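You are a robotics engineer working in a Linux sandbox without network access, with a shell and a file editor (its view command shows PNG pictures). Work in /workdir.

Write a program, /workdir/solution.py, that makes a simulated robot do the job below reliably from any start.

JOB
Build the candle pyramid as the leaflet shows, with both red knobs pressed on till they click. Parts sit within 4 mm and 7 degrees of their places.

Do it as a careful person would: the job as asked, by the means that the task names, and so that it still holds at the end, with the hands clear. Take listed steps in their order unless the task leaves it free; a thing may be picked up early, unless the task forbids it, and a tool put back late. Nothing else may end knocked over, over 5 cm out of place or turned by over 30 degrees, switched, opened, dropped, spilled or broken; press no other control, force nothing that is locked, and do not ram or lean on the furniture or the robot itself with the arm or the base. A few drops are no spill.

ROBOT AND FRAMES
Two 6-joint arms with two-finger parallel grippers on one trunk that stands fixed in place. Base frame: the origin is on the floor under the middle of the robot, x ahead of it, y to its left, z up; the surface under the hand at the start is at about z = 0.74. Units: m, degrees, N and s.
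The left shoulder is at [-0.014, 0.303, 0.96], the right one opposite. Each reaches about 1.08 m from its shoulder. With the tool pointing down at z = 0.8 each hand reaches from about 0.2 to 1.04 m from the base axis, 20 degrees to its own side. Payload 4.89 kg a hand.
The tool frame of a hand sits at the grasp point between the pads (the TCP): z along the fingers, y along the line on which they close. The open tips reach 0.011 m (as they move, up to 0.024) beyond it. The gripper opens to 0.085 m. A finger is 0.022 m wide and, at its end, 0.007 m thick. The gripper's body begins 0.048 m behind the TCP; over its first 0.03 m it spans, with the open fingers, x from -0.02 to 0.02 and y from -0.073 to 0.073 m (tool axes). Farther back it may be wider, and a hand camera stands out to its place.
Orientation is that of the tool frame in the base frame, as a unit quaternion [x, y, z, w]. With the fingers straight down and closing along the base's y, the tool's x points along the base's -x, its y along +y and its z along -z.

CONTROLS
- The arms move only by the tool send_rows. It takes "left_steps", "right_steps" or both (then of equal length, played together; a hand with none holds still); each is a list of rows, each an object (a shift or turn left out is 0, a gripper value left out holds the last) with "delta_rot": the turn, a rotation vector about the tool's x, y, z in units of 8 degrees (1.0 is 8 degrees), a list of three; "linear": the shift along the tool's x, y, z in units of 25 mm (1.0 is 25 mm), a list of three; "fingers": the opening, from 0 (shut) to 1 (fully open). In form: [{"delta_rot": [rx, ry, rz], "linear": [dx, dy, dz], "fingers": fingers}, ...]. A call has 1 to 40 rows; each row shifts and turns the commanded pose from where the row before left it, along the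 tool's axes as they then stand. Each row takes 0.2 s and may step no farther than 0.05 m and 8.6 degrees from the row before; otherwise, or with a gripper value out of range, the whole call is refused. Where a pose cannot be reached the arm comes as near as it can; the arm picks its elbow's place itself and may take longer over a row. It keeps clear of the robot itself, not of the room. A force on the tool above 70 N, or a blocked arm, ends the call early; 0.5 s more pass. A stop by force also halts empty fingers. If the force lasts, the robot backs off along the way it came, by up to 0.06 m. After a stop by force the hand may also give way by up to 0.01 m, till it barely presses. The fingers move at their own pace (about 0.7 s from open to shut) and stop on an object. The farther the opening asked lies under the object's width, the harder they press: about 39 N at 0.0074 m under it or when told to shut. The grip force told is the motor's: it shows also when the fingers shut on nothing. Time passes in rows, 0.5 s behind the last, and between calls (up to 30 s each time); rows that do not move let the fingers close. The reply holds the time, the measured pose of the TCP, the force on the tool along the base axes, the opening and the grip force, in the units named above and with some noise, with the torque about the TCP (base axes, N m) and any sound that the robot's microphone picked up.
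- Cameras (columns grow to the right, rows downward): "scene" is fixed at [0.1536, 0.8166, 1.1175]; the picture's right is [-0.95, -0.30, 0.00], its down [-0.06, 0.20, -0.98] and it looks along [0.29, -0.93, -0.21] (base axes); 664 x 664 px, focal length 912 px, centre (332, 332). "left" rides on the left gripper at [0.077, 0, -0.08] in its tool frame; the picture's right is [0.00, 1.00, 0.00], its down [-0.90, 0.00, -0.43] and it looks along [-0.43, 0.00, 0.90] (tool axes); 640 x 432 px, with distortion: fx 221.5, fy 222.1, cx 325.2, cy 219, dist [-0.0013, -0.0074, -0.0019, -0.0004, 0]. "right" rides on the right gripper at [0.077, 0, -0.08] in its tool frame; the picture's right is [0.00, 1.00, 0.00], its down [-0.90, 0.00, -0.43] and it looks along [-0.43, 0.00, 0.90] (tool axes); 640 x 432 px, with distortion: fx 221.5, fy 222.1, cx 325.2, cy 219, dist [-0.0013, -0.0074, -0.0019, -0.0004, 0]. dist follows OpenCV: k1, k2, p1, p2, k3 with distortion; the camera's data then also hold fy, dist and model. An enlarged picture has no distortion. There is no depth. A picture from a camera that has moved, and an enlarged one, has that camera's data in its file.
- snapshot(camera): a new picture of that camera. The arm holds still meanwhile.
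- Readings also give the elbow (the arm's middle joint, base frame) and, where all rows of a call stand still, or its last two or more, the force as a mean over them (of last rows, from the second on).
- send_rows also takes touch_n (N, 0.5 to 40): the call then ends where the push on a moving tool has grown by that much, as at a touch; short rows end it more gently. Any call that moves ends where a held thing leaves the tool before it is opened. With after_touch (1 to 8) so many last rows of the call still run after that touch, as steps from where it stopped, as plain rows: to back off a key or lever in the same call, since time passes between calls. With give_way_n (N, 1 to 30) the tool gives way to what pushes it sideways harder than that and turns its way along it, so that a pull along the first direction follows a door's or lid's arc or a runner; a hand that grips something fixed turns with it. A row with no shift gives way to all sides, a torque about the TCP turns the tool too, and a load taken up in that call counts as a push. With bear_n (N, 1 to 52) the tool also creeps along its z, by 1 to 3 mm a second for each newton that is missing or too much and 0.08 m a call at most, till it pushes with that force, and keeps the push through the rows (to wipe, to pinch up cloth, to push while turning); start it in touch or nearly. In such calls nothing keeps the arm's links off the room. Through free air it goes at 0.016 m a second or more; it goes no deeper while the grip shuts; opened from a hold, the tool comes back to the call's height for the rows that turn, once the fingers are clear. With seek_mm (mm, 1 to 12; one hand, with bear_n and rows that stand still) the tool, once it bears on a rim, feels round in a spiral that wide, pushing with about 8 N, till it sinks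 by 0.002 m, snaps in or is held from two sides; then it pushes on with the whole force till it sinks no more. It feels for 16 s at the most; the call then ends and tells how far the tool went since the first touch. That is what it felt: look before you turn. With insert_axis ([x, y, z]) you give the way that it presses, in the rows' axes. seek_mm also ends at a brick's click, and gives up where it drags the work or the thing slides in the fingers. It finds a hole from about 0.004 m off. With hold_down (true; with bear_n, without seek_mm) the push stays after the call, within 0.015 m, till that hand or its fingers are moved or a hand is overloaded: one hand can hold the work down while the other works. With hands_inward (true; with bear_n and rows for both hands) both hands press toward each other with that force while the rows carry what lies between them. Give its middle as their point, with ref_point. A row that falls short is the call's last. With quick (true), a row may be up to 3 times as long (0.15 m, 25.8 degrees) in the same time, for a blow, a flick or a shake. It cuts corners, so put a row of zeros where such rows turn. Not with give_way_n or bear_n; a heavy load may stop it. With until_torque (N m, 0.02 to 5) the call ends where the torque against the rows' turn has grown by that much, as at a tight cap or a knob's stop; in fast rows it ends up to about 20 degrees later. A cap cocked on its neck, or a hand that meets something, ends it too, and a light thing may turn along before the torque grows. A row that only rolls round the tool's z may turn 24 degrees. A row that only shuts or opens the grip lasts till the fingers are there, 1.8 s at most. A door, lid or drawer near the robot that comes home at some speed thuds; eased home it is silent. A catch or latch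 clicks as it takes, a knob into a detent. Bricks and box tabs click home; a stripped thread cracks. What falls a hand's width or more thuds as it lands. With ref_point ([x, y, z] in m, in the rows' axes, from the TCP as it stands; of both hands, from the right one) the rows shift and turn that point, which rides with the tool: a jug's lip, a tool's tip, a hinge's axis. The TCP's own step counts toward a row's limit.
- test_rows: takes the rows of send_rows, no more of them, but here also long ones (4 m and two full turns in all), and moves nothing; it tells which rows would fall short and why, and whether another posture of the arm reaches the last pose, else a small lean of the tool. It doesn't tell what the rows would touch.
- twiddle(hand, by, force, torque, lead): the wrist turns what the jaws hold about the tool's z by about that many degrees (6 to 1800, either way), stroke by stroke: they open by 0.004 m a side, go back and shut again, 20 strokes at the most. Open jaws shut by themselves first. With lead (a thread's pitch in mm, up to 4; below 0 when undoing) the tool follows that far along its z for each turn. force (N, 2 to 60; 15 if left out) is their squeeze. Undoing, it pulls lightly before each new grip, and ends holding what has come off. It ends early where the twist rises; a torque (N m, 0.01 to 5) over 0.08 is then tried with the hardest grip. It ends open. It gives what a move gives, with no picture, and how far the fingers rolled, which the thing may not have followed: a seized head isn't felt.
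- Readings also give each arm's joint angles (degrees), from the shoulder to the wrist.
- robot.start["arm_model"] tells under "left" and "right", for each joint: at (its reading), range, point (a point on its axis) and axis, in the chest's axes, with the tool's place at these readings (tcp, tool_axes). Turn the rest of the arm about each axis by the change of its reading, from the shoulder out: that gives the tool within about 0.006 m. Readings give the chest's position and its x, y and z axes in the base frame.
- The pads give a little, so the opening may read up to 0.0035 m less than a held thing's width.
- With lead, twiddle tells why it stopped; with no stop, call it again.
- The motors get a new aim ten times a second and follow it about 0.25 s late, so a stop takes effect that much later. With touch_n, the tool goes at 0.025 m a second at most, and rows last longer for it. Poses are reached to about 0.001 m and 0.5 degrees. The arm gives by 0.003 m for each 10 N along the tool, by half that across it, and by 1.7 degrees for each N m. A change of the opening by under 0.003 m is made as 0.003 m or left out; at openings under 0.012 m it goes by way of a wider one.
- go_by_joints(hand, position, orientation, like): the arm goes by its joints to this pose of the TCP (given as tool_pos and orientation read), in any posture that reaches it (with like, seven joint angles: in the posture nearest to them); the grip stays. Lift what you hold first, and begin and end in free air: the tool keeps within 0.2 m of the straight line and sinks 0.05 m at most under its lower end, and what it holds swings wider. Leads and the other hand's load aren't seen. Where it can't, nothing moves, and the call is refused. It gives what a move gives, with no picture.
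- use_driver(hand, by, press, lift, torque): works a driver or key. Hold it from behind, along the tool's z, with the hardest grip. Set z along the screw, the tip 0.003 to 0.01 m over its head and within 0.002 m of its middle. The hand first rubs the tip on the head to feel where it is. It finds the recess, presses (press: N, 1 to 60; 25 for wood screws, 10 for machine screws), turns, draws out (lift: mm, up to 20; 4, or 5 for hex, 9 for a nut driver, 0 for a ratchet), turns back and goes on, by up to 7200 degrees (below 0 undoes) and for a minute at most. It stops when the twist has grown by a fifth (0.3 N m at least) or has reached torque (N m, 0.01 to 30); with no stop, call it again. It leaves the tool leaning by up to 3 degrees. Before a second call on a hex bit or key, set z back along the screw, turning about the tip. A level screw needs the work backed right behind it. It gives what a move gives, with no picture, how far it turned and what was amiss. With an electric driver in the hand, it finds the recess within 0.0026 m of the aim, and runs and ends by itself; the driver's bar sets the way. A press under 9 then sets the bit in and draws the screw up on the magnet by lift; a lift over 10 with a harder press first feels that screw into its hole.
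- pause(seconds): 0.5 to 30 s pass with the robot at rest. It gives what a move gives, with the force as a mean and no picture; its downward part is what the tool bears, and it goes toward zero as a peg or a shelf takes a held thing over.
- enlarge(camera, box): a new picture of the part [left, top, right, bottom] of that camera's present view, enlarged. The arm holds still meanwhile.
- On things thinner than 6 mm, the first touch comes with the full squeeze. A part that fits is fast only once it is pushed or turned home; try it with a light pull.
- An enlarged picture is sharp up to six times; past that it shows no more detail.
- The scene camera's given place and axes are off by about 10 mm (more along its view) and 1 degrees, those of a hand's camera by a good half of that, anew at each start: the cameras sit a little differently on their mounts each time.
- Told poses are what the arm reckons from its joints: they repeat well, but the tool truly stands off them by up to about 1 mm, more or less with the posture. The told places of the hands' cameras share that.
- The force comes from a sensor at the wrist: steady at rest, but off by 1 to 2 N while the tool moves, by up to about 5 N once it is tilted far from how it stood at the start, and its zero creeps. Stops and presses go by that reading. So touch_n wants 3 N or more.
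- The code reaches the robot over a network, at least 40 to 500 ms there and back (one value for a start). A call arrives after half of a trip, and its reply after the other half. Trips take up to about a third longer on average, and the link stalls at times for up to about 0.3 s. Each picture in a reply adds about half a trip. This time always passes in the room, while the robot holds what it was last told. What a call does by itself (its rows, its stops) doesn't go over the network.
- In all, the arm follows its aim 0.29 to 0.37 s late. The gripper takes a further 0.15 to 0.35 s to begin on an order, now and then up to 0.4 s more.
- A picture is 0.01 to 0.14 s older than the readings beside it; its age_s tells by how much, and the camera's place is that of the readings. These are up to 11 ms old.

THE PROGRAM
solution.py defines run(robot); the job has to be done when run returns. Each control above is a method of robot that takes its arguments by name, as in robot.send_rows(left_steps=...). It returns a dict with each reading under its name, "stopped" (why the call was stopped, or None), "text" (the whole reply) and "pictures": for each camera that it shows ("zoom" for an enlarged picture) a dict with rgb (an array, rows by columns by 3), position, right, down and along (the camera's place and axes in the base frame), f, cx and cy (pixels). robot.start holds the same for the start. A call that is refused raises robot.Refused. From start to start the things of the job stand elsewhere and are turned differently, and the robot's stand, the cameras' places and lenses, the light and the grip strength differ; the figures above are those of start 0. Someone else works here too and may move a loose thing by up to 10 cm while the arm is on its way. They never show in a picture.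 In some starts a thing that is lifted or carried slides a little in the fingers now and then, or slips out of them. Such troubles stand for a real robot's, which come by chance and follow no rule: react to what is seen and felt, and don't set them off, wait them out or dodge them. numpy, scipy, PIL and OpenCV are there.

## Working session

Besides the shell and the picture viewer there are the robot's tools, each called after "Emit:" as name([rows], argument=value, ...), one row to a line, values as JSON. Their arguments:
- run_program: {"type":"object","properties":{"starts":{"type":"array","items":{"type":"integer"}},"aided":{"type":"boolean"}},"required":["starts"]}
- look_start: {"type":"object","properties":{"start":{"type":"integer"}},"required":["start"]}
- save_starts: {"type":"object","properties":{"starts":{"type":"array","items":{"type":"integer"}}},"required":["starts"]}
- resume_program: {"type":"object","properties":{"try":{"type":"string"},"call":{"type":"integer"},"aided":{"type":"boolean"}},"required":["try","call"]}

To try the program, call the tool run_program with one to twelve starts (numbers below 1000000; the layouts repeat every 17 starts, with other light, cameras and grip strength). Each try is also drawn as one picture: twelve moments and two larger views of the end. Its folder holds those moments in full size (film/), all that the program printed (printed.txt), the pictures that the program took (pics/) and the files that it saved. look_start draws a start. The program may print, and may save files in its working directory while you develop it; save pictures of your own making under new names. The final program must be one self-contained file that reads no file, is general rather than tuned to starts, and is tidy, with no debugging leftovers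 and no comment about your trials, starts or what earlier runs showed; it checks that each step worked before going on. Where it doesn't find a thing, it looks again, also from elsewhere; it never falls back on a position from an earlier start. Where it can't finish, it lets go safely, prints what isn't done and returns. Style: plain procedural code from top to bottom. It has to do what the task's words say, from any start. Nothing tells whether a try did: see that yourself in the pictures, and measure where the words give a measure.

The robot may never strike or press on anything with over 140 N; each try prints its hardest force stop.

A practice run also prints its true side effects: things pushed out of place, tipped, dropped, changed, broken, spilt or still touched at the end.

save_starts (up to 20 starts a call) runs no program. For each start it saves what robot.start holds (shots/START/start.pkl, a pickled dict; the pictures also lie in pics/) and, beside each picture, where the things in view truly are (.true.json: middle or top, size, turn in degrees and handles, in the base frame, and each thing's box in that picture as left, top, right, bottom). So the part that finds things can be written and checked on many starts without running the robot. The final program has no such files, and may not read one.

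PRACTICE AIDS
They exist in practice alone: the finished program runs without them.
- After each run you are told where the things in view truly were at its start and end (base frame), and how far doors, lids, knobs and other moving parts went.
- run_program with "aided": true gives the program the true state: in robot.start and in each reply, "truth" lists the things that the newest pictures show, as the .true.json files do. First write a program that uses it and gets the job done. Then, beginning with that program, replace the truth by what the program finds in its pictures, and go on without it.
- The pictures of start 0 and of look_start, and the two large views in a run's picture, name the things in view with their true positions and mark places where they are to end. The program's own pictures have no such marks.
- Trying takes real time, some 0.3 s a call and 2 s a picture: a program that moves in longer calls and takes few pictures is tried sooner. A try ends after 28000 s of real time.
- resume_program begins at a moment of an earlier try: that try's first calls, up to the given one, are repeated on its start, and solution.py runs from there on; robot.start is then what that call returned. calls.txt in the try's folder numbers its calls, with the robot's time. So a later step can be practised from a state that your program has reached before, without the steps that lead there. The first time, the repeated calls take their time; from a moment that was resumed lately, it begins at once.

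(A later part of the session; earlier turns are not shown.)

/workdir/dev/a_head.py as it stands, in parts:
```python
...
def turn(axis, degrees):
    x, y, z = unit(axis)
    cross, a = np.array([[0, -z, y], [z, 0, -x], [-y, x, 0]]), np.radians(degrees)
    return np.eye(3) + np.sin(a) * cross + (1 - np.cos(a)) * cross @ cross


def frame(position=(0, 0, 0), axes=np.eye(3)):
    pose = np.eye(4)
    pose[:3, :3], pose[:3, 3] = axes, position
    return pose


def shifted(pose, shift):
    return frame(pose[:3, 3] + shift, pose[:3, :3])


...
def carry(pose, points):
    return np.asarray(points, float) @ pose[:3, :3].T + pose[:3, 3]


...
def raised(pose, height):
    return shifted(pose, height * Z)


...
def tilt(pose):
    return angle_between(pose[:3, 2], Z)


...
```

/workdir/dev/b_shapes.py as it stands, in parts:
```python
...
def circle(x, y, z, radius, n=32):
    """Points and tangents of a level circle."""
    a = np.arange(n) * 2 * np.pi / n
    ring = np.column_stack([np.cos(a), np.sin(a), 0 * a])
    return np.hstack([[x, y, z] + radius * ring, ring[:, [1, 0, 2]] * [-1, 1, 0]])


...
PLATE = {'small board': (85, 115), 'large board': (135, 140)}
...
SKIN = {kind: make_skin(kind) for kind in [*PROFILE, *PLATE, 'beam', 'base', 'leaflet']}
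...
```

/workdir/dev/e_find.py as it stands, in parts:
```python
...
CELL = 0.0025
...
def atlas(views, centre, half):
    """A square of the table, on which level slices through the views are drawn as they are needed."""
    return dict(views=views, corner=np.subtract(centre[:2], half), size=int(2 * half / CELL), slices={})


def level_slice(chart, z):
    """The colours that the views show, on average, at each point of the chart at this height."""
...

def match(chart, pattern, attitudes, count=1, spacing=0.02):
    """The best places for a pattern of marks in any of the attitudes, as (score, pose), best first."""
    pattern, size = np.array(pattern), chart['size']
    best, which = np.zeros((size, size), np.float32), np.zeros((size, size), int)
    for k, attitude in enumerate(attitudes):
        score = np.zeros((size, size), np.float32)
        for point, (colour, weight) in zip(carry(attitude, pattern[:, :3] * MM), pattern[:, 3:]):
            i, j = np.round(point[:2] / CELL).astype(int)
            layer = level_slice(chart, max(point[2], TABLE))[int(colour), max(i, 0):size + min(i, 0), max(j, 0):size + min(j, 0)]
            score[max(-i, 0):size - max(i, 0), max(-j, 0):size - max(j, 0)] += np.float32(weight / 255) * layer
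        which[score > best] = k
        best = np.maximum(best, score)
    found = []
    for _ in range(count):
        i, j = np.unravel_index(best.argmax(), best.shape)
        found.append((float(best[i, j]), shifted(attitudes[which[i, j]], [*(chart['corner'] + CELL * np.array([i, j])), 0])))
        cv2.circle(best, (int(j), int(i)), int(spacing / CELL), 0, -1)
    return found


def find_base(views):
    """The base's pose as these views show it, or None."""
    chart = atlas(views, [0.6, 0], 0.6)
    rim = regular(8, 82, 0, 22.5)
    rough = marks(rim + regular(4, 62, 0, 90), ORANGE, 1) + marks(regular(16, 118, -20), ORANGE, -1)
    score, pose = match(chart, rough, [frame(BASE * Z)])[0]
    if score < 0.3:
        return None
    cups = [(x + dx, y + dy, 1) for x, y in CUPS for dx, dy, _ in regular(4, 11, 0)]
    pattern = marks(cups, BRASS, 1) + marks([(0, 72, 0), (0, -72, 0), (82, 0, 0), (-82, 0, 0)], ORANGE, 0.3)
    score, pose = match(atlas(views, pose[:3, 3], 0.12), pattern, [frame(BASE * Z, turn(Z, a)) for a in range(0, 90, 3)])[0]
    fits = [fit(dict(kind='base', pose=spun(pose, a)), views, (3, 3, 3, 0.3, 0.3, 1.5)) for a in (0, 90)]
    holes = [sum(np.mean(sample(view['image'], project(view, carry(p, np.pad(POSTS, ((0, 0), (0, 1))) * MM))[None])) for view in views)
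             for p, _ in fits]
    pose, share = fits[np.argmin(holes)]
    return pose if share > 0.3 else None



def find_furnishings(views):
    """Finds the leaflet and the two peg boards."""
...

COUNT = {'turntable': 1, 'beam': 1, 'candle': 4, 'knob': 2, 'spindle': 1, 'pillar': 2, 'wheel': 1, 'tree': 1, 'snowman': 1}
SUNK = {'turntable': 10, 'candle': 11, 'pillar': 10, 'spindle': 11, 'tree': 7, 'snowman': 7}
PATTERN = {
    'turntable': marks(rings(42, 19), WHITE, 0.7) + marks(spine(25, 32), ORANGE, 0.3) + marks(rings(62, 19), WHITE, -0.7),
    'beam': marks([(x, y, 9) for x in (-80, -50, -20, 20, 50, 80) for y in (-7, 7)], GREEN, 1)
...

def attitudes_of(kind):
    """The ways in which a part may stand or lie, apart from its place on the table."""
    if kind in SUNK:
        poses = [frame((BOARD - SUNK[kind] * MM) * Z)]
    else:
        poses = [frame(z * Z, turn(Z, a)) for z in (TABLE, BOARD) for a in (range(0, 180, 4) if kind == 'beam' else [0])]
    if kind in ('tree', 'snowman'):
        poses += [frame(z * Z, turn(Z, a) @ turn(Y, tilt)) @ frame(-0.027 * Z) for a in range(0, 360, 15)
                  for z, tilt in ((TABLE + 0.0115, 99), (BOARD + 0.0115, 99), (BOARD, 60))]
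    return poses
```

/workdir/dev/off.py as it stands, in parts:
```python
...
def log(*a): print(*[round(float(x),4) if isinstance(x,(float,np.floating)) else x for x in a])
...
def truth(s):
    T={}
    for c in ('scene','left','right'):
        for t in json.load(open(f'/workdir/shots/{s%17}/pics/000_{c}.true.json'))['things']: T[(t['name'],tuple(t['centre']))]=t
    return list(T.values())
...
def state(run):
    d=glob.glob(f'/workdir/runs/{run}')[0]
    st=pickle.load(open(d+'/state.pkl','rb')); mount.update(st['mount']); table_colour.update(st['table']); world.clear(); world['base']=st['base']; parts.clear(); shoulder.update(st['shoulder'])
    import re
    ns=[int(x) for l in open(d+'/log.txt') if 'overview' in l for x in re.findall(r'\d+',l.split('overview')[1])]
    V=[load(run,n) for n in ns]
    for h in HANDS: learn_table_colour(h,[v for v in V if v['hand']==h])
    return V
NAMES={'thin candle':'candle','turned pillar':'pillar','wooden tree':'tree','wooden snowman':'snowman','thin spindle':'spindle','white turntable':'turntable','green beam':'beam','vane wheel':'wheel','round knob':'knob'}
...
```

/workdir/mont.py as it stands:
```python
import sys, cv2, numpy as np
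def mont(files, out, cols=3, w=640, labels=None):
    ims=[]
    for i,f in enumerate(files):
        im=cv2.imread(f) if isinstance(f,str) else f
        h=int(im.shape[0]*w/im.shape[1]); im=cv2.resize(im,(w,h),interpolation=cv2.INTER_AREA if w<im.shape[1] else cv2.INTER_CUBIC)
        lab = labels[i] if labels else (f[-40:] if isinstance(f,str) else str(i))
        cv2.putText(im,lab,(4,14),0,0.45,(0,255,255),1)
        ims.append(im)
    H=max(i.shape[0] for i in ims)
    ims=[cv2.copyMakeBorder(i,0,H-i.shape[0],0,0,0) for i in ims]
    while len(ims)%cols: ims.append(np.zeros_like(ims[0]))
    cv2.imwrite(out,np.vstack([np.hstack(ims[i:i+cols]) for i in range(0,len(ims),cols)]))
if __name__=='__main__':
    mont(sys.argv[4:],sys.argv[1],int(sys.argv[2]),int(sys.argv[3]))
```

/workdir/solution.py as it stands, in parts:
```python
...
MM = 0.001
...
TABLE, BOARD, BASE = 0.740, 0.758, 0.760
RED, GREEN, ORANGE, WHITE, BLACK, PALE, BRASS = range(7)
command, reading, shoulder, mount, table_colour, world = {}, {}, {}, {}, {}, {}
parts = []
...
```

View /workdir/v/a.png

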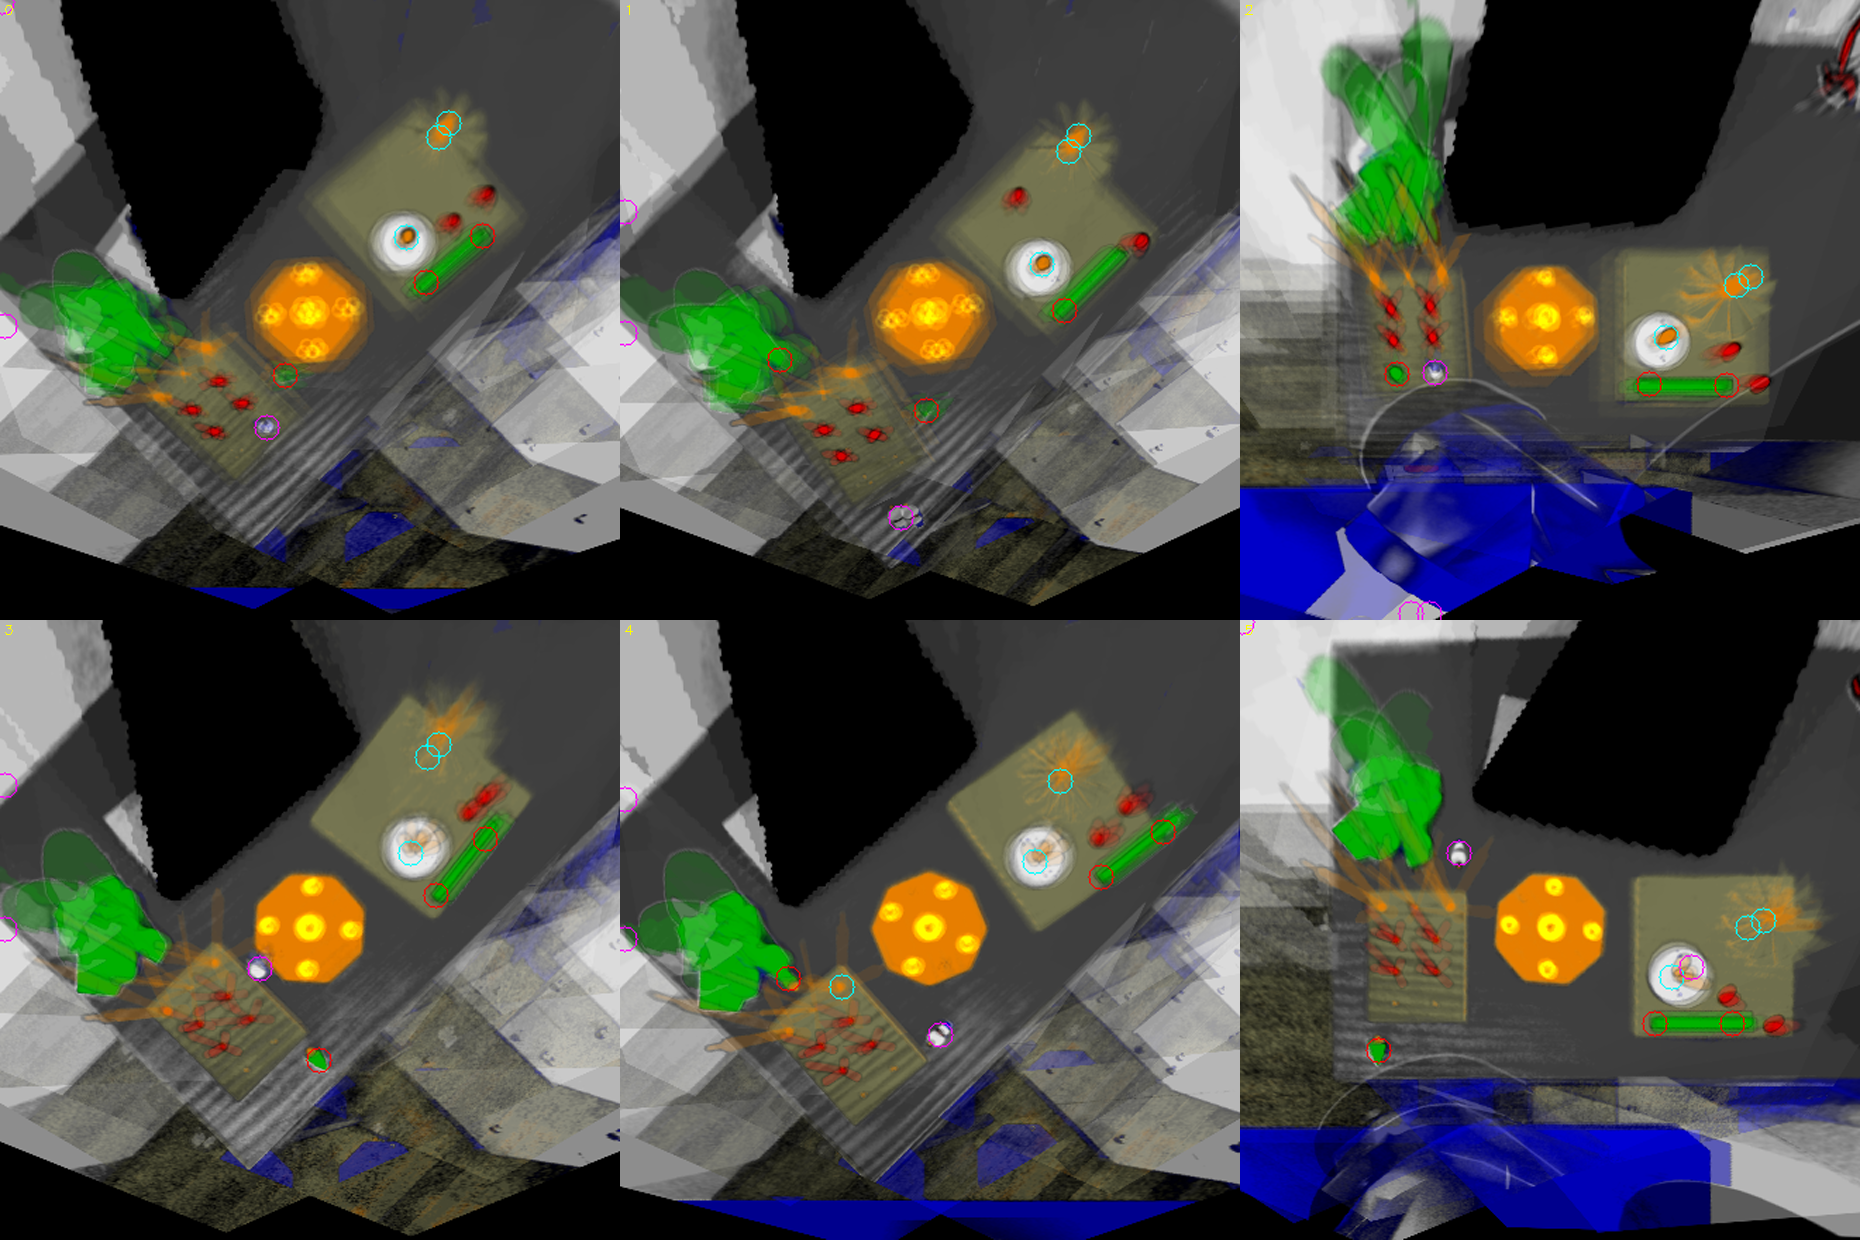

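```bash
cd /workdir/dev; python3 - <<'E'
s=open('e_find.py').read()
a=s.index('def match('); b=s.index('def find_base')
s=s[:a]+'''def match(chart, pattern, attitudes, allowed=None, count=1):
    """The best places for a pattern of marks in any of the attitudes, as (score, pose), best first."""
    pattern, size = np.array(pattern), chart['size']
    best, which = np.zeros((size, size), np.float32), np.zeros((size, size), int)
    for k, attitude in enumerate(attitudes):
        score = np.zeros((size, size), np.float32)
        for point, (colour, weight) in zip(carry(attitude, pattern[:, :3] * MM), pattern[:, 3:]):
            i, j = np.round(point[:2] / CELL).astype(int)
            layer = level_slice(chart, max(point[2], TABLE))[int(colour), max(i, 0):size + min(i, 0), max(j, 0):size + min(j, 0)]
            score[max(-i, 0):size - max(i, 0), max(-j, 0):size - max(j, 0)] += np.float32(weight / 255) * layer
        if allowed is not None:
            score *= allowed[k]
        which[score > best] = k
        best = np.maximum(best, score)
    found = []
    for _ in range(count):
        i, j = np.unravel_index(best.argmax(), best.shape)
        found.append((float(best[i, j]), shifted(attitudes[which[i, j]], [*(chart['corner'] + CELL * np.array([i, j])), 0])))
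        cv2.circle(best, (int(j), int(i)), 8, 0, -1)
    return found


def covered(chart, things, margin=0.0):
    """The cells of the chart that lie under these things."""
    mask = np.zeros((chart['size'], chart['size']), np.uint8)
    for thing in things:
        cells = (carry(thing['pose'], SKIN[thing['kind']])[:, :2] - chart['corner']) / CELL
        cv2.fillConvexPoly(mask, cv2.convexHull(np.int32(cells[:, ::-1] + 0.5)), 1)
    return cv2.dilate(mask, disc(margin)) > 0


def disc(radius):
    return cv2.getStructuringElement(cv2.MORPH_ELLIPSE, (2 * round(radius / CELL) + 1,) * 2)


'''+s[b:]
a=s.index('def attitudes_of')
s=s[:a]+'''def attitudes_of(kind):
    """The ways in which a part may stand or lie with its middle over the origin, each with the height of the ground."""
    found = [(frame((BOARD - SUNK[kind] * MM) * Z), BOARD)] if kind in SUNK else []
    for ground in (TABLE, BOARD):
        if kind in ('beam', 'knob', 'wheel'):
            found += [(frame(ground * Z, turn(Z, a)), ground) for a in (range(0, 180, 4) if kind == 'beam' else [0])]
        for slant, step in LYING.get(kind, ()):
            pose = frame(axes=turn(Y, slant)) @ frame(-middle_of(kind))
            pose = raised(pose, ground - carry(pose, SKIN[kind])[:, 2].min())
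            found += [(frame(axes=turn(Z, a)) @ pose, ground) for a in range(0, 360, step)]
    return found


def middle_of(kind):
    return SKIN[kind][:, 2].max() / 2 * Z


def slabs():
    return [dict(kind=kind, pose=world[kind]) for kind in ('base', *PLATE) if kind in world]


def table_top(chart):
    """The cells of the chart that are on the table: the outline round all bare wood that adjoins the slabs."""
    wood = cv2.morphologyEx(np.uint8(level_slice(chart, TABLE)[BARE] > 150), cv2.MORPH_OPEN, disc(0.008))
    labels = cv2.connectedComponents(wood | covered(chart, slabs(), 0.025))[1]
    cells = np.argwhere(np.isin(labels, labels[covered(chart, slabs())]))
    return cv2.dilate(cv2.fillConvexPoly(0 * wood, cv2.convexHull(np.int32(cells[:, ::-1])), 1), disc(0.01)) > 0


def find_loose(chart, kind, count):
    """Up to so many parts of a kind, at places that no known part takes up."""
    free, high = table_top(chart) & ~covered(chart, parts, 0.005), covered(chart, slabs())
    if kind in ('wheel', 'pillar', 'spindle'):
        free &= ~covered(chart, slabs()[:1])
    masks = {TABLE: free & ~covered(chart, slabs()), BOARD: free & cv2.dilate(np.uint8(high), disc(0.005)).astype(bool)}
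    attitudes, grounds = zip(*attitudes_of(kind))
    found = []
    for score, pose in match(chart, PATTERN[kind], attitudes, [masks[ground] for ground in grounds], count):
        log('  found', kind, score, carry(pose, middle_of(kind)), round(tilt(pose)))
        if score > 0.33:
            found.append(dict(kind=kind, pose=pose, floor=BOARD if kind in SUNK and tilt(pose) < 1 else 0))
    return found


def find_cloth(chart):
    """Points all through the room that a green cloth may take up."""
    green = np.uint8(level_slice(chart, TABLE + 0.008)[GREEN] > 130) & ~covered(chart, parts, 0.003)
    region = cv2.dilate(cv2.morphologyEx(green, cv2.MORPH_OPEN, disc(0.018)), disc(0.025)) & ~covered(chart, parts, 0.003)
    points = []
    for z in np.arange(TABLE + 0.004, 0.88, 0.008):
        layers = level_slice(chart, z).astype(int)
        cells = 2 * np.argwhere((region & (layers[GREEN] > 60) & (layers[GREEN] + layers[WHITE] > 170))[::2, ::2])
        points.append(np.column_stack([chart['corner'] + CELL * cells, np.full(len(cells), z)]))
    return np.vstack(points)


def find_all(views):
    """Takes stock of the furnishings and of all parts that are not yet built in."""
    find_furnishings(views)
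    chart = atlas(views, world['base'][:3, 3], 0.55)
    for kind, count in COUNT.items():
        parts.extend(find_loose(chart, kind, count - sum(part['kind'] == kind for part in parts)))
    world['cloth'] = find_cloth(chart)
'''
s=s.replace("PATTERN = {\n","""LYING = {'tree': [(99, 15), (60, 20)], 'snowman': [(99, 15), (60, 20)], 'candle': [(90, 10)], 'pillar': [(90, 5)],
         'spindle': [(90, 3)], 'turntable': [(13, 45)]}
PATTERN = {
""")
s=s.replace("'knob': 2, 'spindle': 1, 'pillar': 2, 'wheel': 1,","'knob': 2, 'wheel': 1, 'spindle': 1, 'pillar': 2,")
open('e_find.py','w').write(s)
E
cat > t9.py <<'E'
from off import *
import off
out=[]
def lg(*a):
    if a[0]=='  found': out.append((a[1],a[2],a[3],a[4]))
off.log=lg
ims=[]
for s in range(102,119):
    V=state(f'*_start{s}'); t=time.time(); out.clear(); find_all(V)
    print(s,end=' ')
    for k,sc,c,tl in out:
        T=[x for x in truth(s) if NAMES.get(x['name'])==k]
        print(f"{k[:2]}{sc*100:.0f}/{min([np.linalg.norm(c-x['centre'])/MM for x in T]+[99]):.0f}"+(f'@{tl}' if tl else ''),end=' ')
    print(len(world['cloth']),round(world['cloth'][:,2].max(),3),round(time.time()-t,1))
    pickle.dump((dict(world),list(parts)),open(f'/workdir/v/world{s%17}.pkl','wb'))
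    if s in (102,104,110,115):
        ch=atlas(V,world['base'][:3,3],0.55)
        im=np.zeros((440,440,3),np.uint8); im[table_top(ch)]=60; im[covered(ch,slabs())]=120; im[covered(ch,parts)]=(0,0,255)
        for p in world['cloth']:
            i,j=((p[:2]-ch['corner'])/CELL+.5).astype(int); im[i:i+2,j:j+2]=(0,int(60+(p[2]-.74)*1400),0)
        ims.append(im[::-1,::-1].copy())
mont(ims,'/workdir/v/a.png',4,440)
E
python3 t9.py
```

```text
102 tu88/5 be85/2 ca81/4 ca81/4 ca77/4 ca77/4 kn85/2 kn85/2 wh76/5 sp56/1 pi63/4 pi63/1 tr71/2@99 sn51/4@99 10674 0.872 6.2
103 tu88/2 be85/2 ca84/4 ca82/4 ca81/4 ca80/4 kn84/1 kn82/1 wh79/2 sp74/1 pi76/2 pi68/4 tr53/2 sn47/4 9564 0.872 6.0
104 tu88/1 be83/2 ca86/4 ca85/4 ca84/4 ca80/4 kn78/2 kn67/1 wh74/3 sp77/1 pi76/3 pi69/2 tr70/3@99 sn59/6@60 10126 0.872 6.2
105 tu89/3 be84/1 ca86/4 ca83/4 ca80/4 ca79/4 kn83/2 kn81/2 wh81/5 sp77/2 pi75/1 pi74/1 tr60/3@99 sn44/5 9658 0.872 5.9
106 tu88/3 be85/1 ca77/4 ca77/4 ca74/4 ca71/4 kn85/2 kn83/2 wh78/2 sp55/2 pi67/1 pi57/3 tr60/2@99 sn39/4@99 8813 0.872 6.0
107 tu88/6 be86/1 ca85/4 ca85/4 ca84/4 ca82/4 kn83/1 kn82/2 wh81/6 sp76/1 pi80/1 pi70/2 tr68/2@99 sn57/2@99 9488 0.872 5.9
108 tu88/5 be87/3 ca82/4 ca81/4 ca77/4 ca74/4 kn83/3 kn80/1 wh74/1 sp69/0 pi78/1 pi64/5 tr67/2@99 sn57/2@99 10508 0.872 5.8
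109 tu89/2 be87/0 ca85/4 ca84/4 ca82/4 ca76/4 kn85/2 kn84/1 wh81/0 sp79/2 pi74/4 pi73/3 tr69/3@99 sn48/1@99 10260 0.872 5.7
110 tu88/7 be85/2 ca84/4 ca83/4 ca82/4 ca77/4 kn85/1 kn75/1 wh78/3 sp77/1 pi75/1 pi73/3 tr57/7@60 sn61/2@99 10008 0.872 5.7
111 tu88/2 be86/2 ca79/4 ca77/4 ca76/4 ca73/4 kn80/3 kn77/3 wh72/5 sp61/3 pi72/2 pi67/4 tr69/2@99 sn45/3 9564 0.872 5.8
112 tu88/5 be87/2 ca84/4 ca84/4 ca83/4 ca81/4 kn83/2 kn81/3 wh79/3 sp71/2 pi73/3 pi69/3 tr61/3@99 sn56/3@99 9769 0.872 5.7
113 tu89/4 be88/2 ca84/4 ca83/4 ca82/4 ca77/4 kn86/3 kn85/1 wh72/2 sp70/2 pi76/4 pi75/1 tr72/2@99 sn46/2@99 10262 0.872 5.5
114 tu88/6 be86/1 ca85/5 ca84/4 ca82/4 ca80/4 kn85/2 kn70/2 wh79/2 sp74/1 pi74/6 pi71/3 tr61/3@99 sn56/2@99 9775 0.872 5.7
115 tu88/2 be84/2 ca77/4 ca74/4 ca74/4 ca73/4 kn86/1 kn76/2 wh74/5 sp53/1 pi65/6 pi59/2 tr58/3 sn61/6 8223 0.872 5.8
116 tu88/2 be85/2 ca83/4 ca82/4 ca79/4 ca78/4 kn84/1 kn79/3 wh75/4 sp68/1 pi76/3 pi71/3 tr53/4 sn49/2@99 9344 0.872 5.7
117 tu89/1 be85/3 ca83/4 ca81/4 ca81/4 ca77/4 kn79/2 kn79/2 wh81/5 sp76/1 pi75/4 pi68/4 tr65/2@99 sn45/3@99 9613 0.872 6.3
118 tu89/4 be87/1 ca84/4 ca84/4 ca78/4 ca76/4 kn81/1 kn73/1 wh77/5 sp74/1 pi78/3 pi65/2 tr67/1@99 sn44/5@99 10269 0.872 5.9
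```

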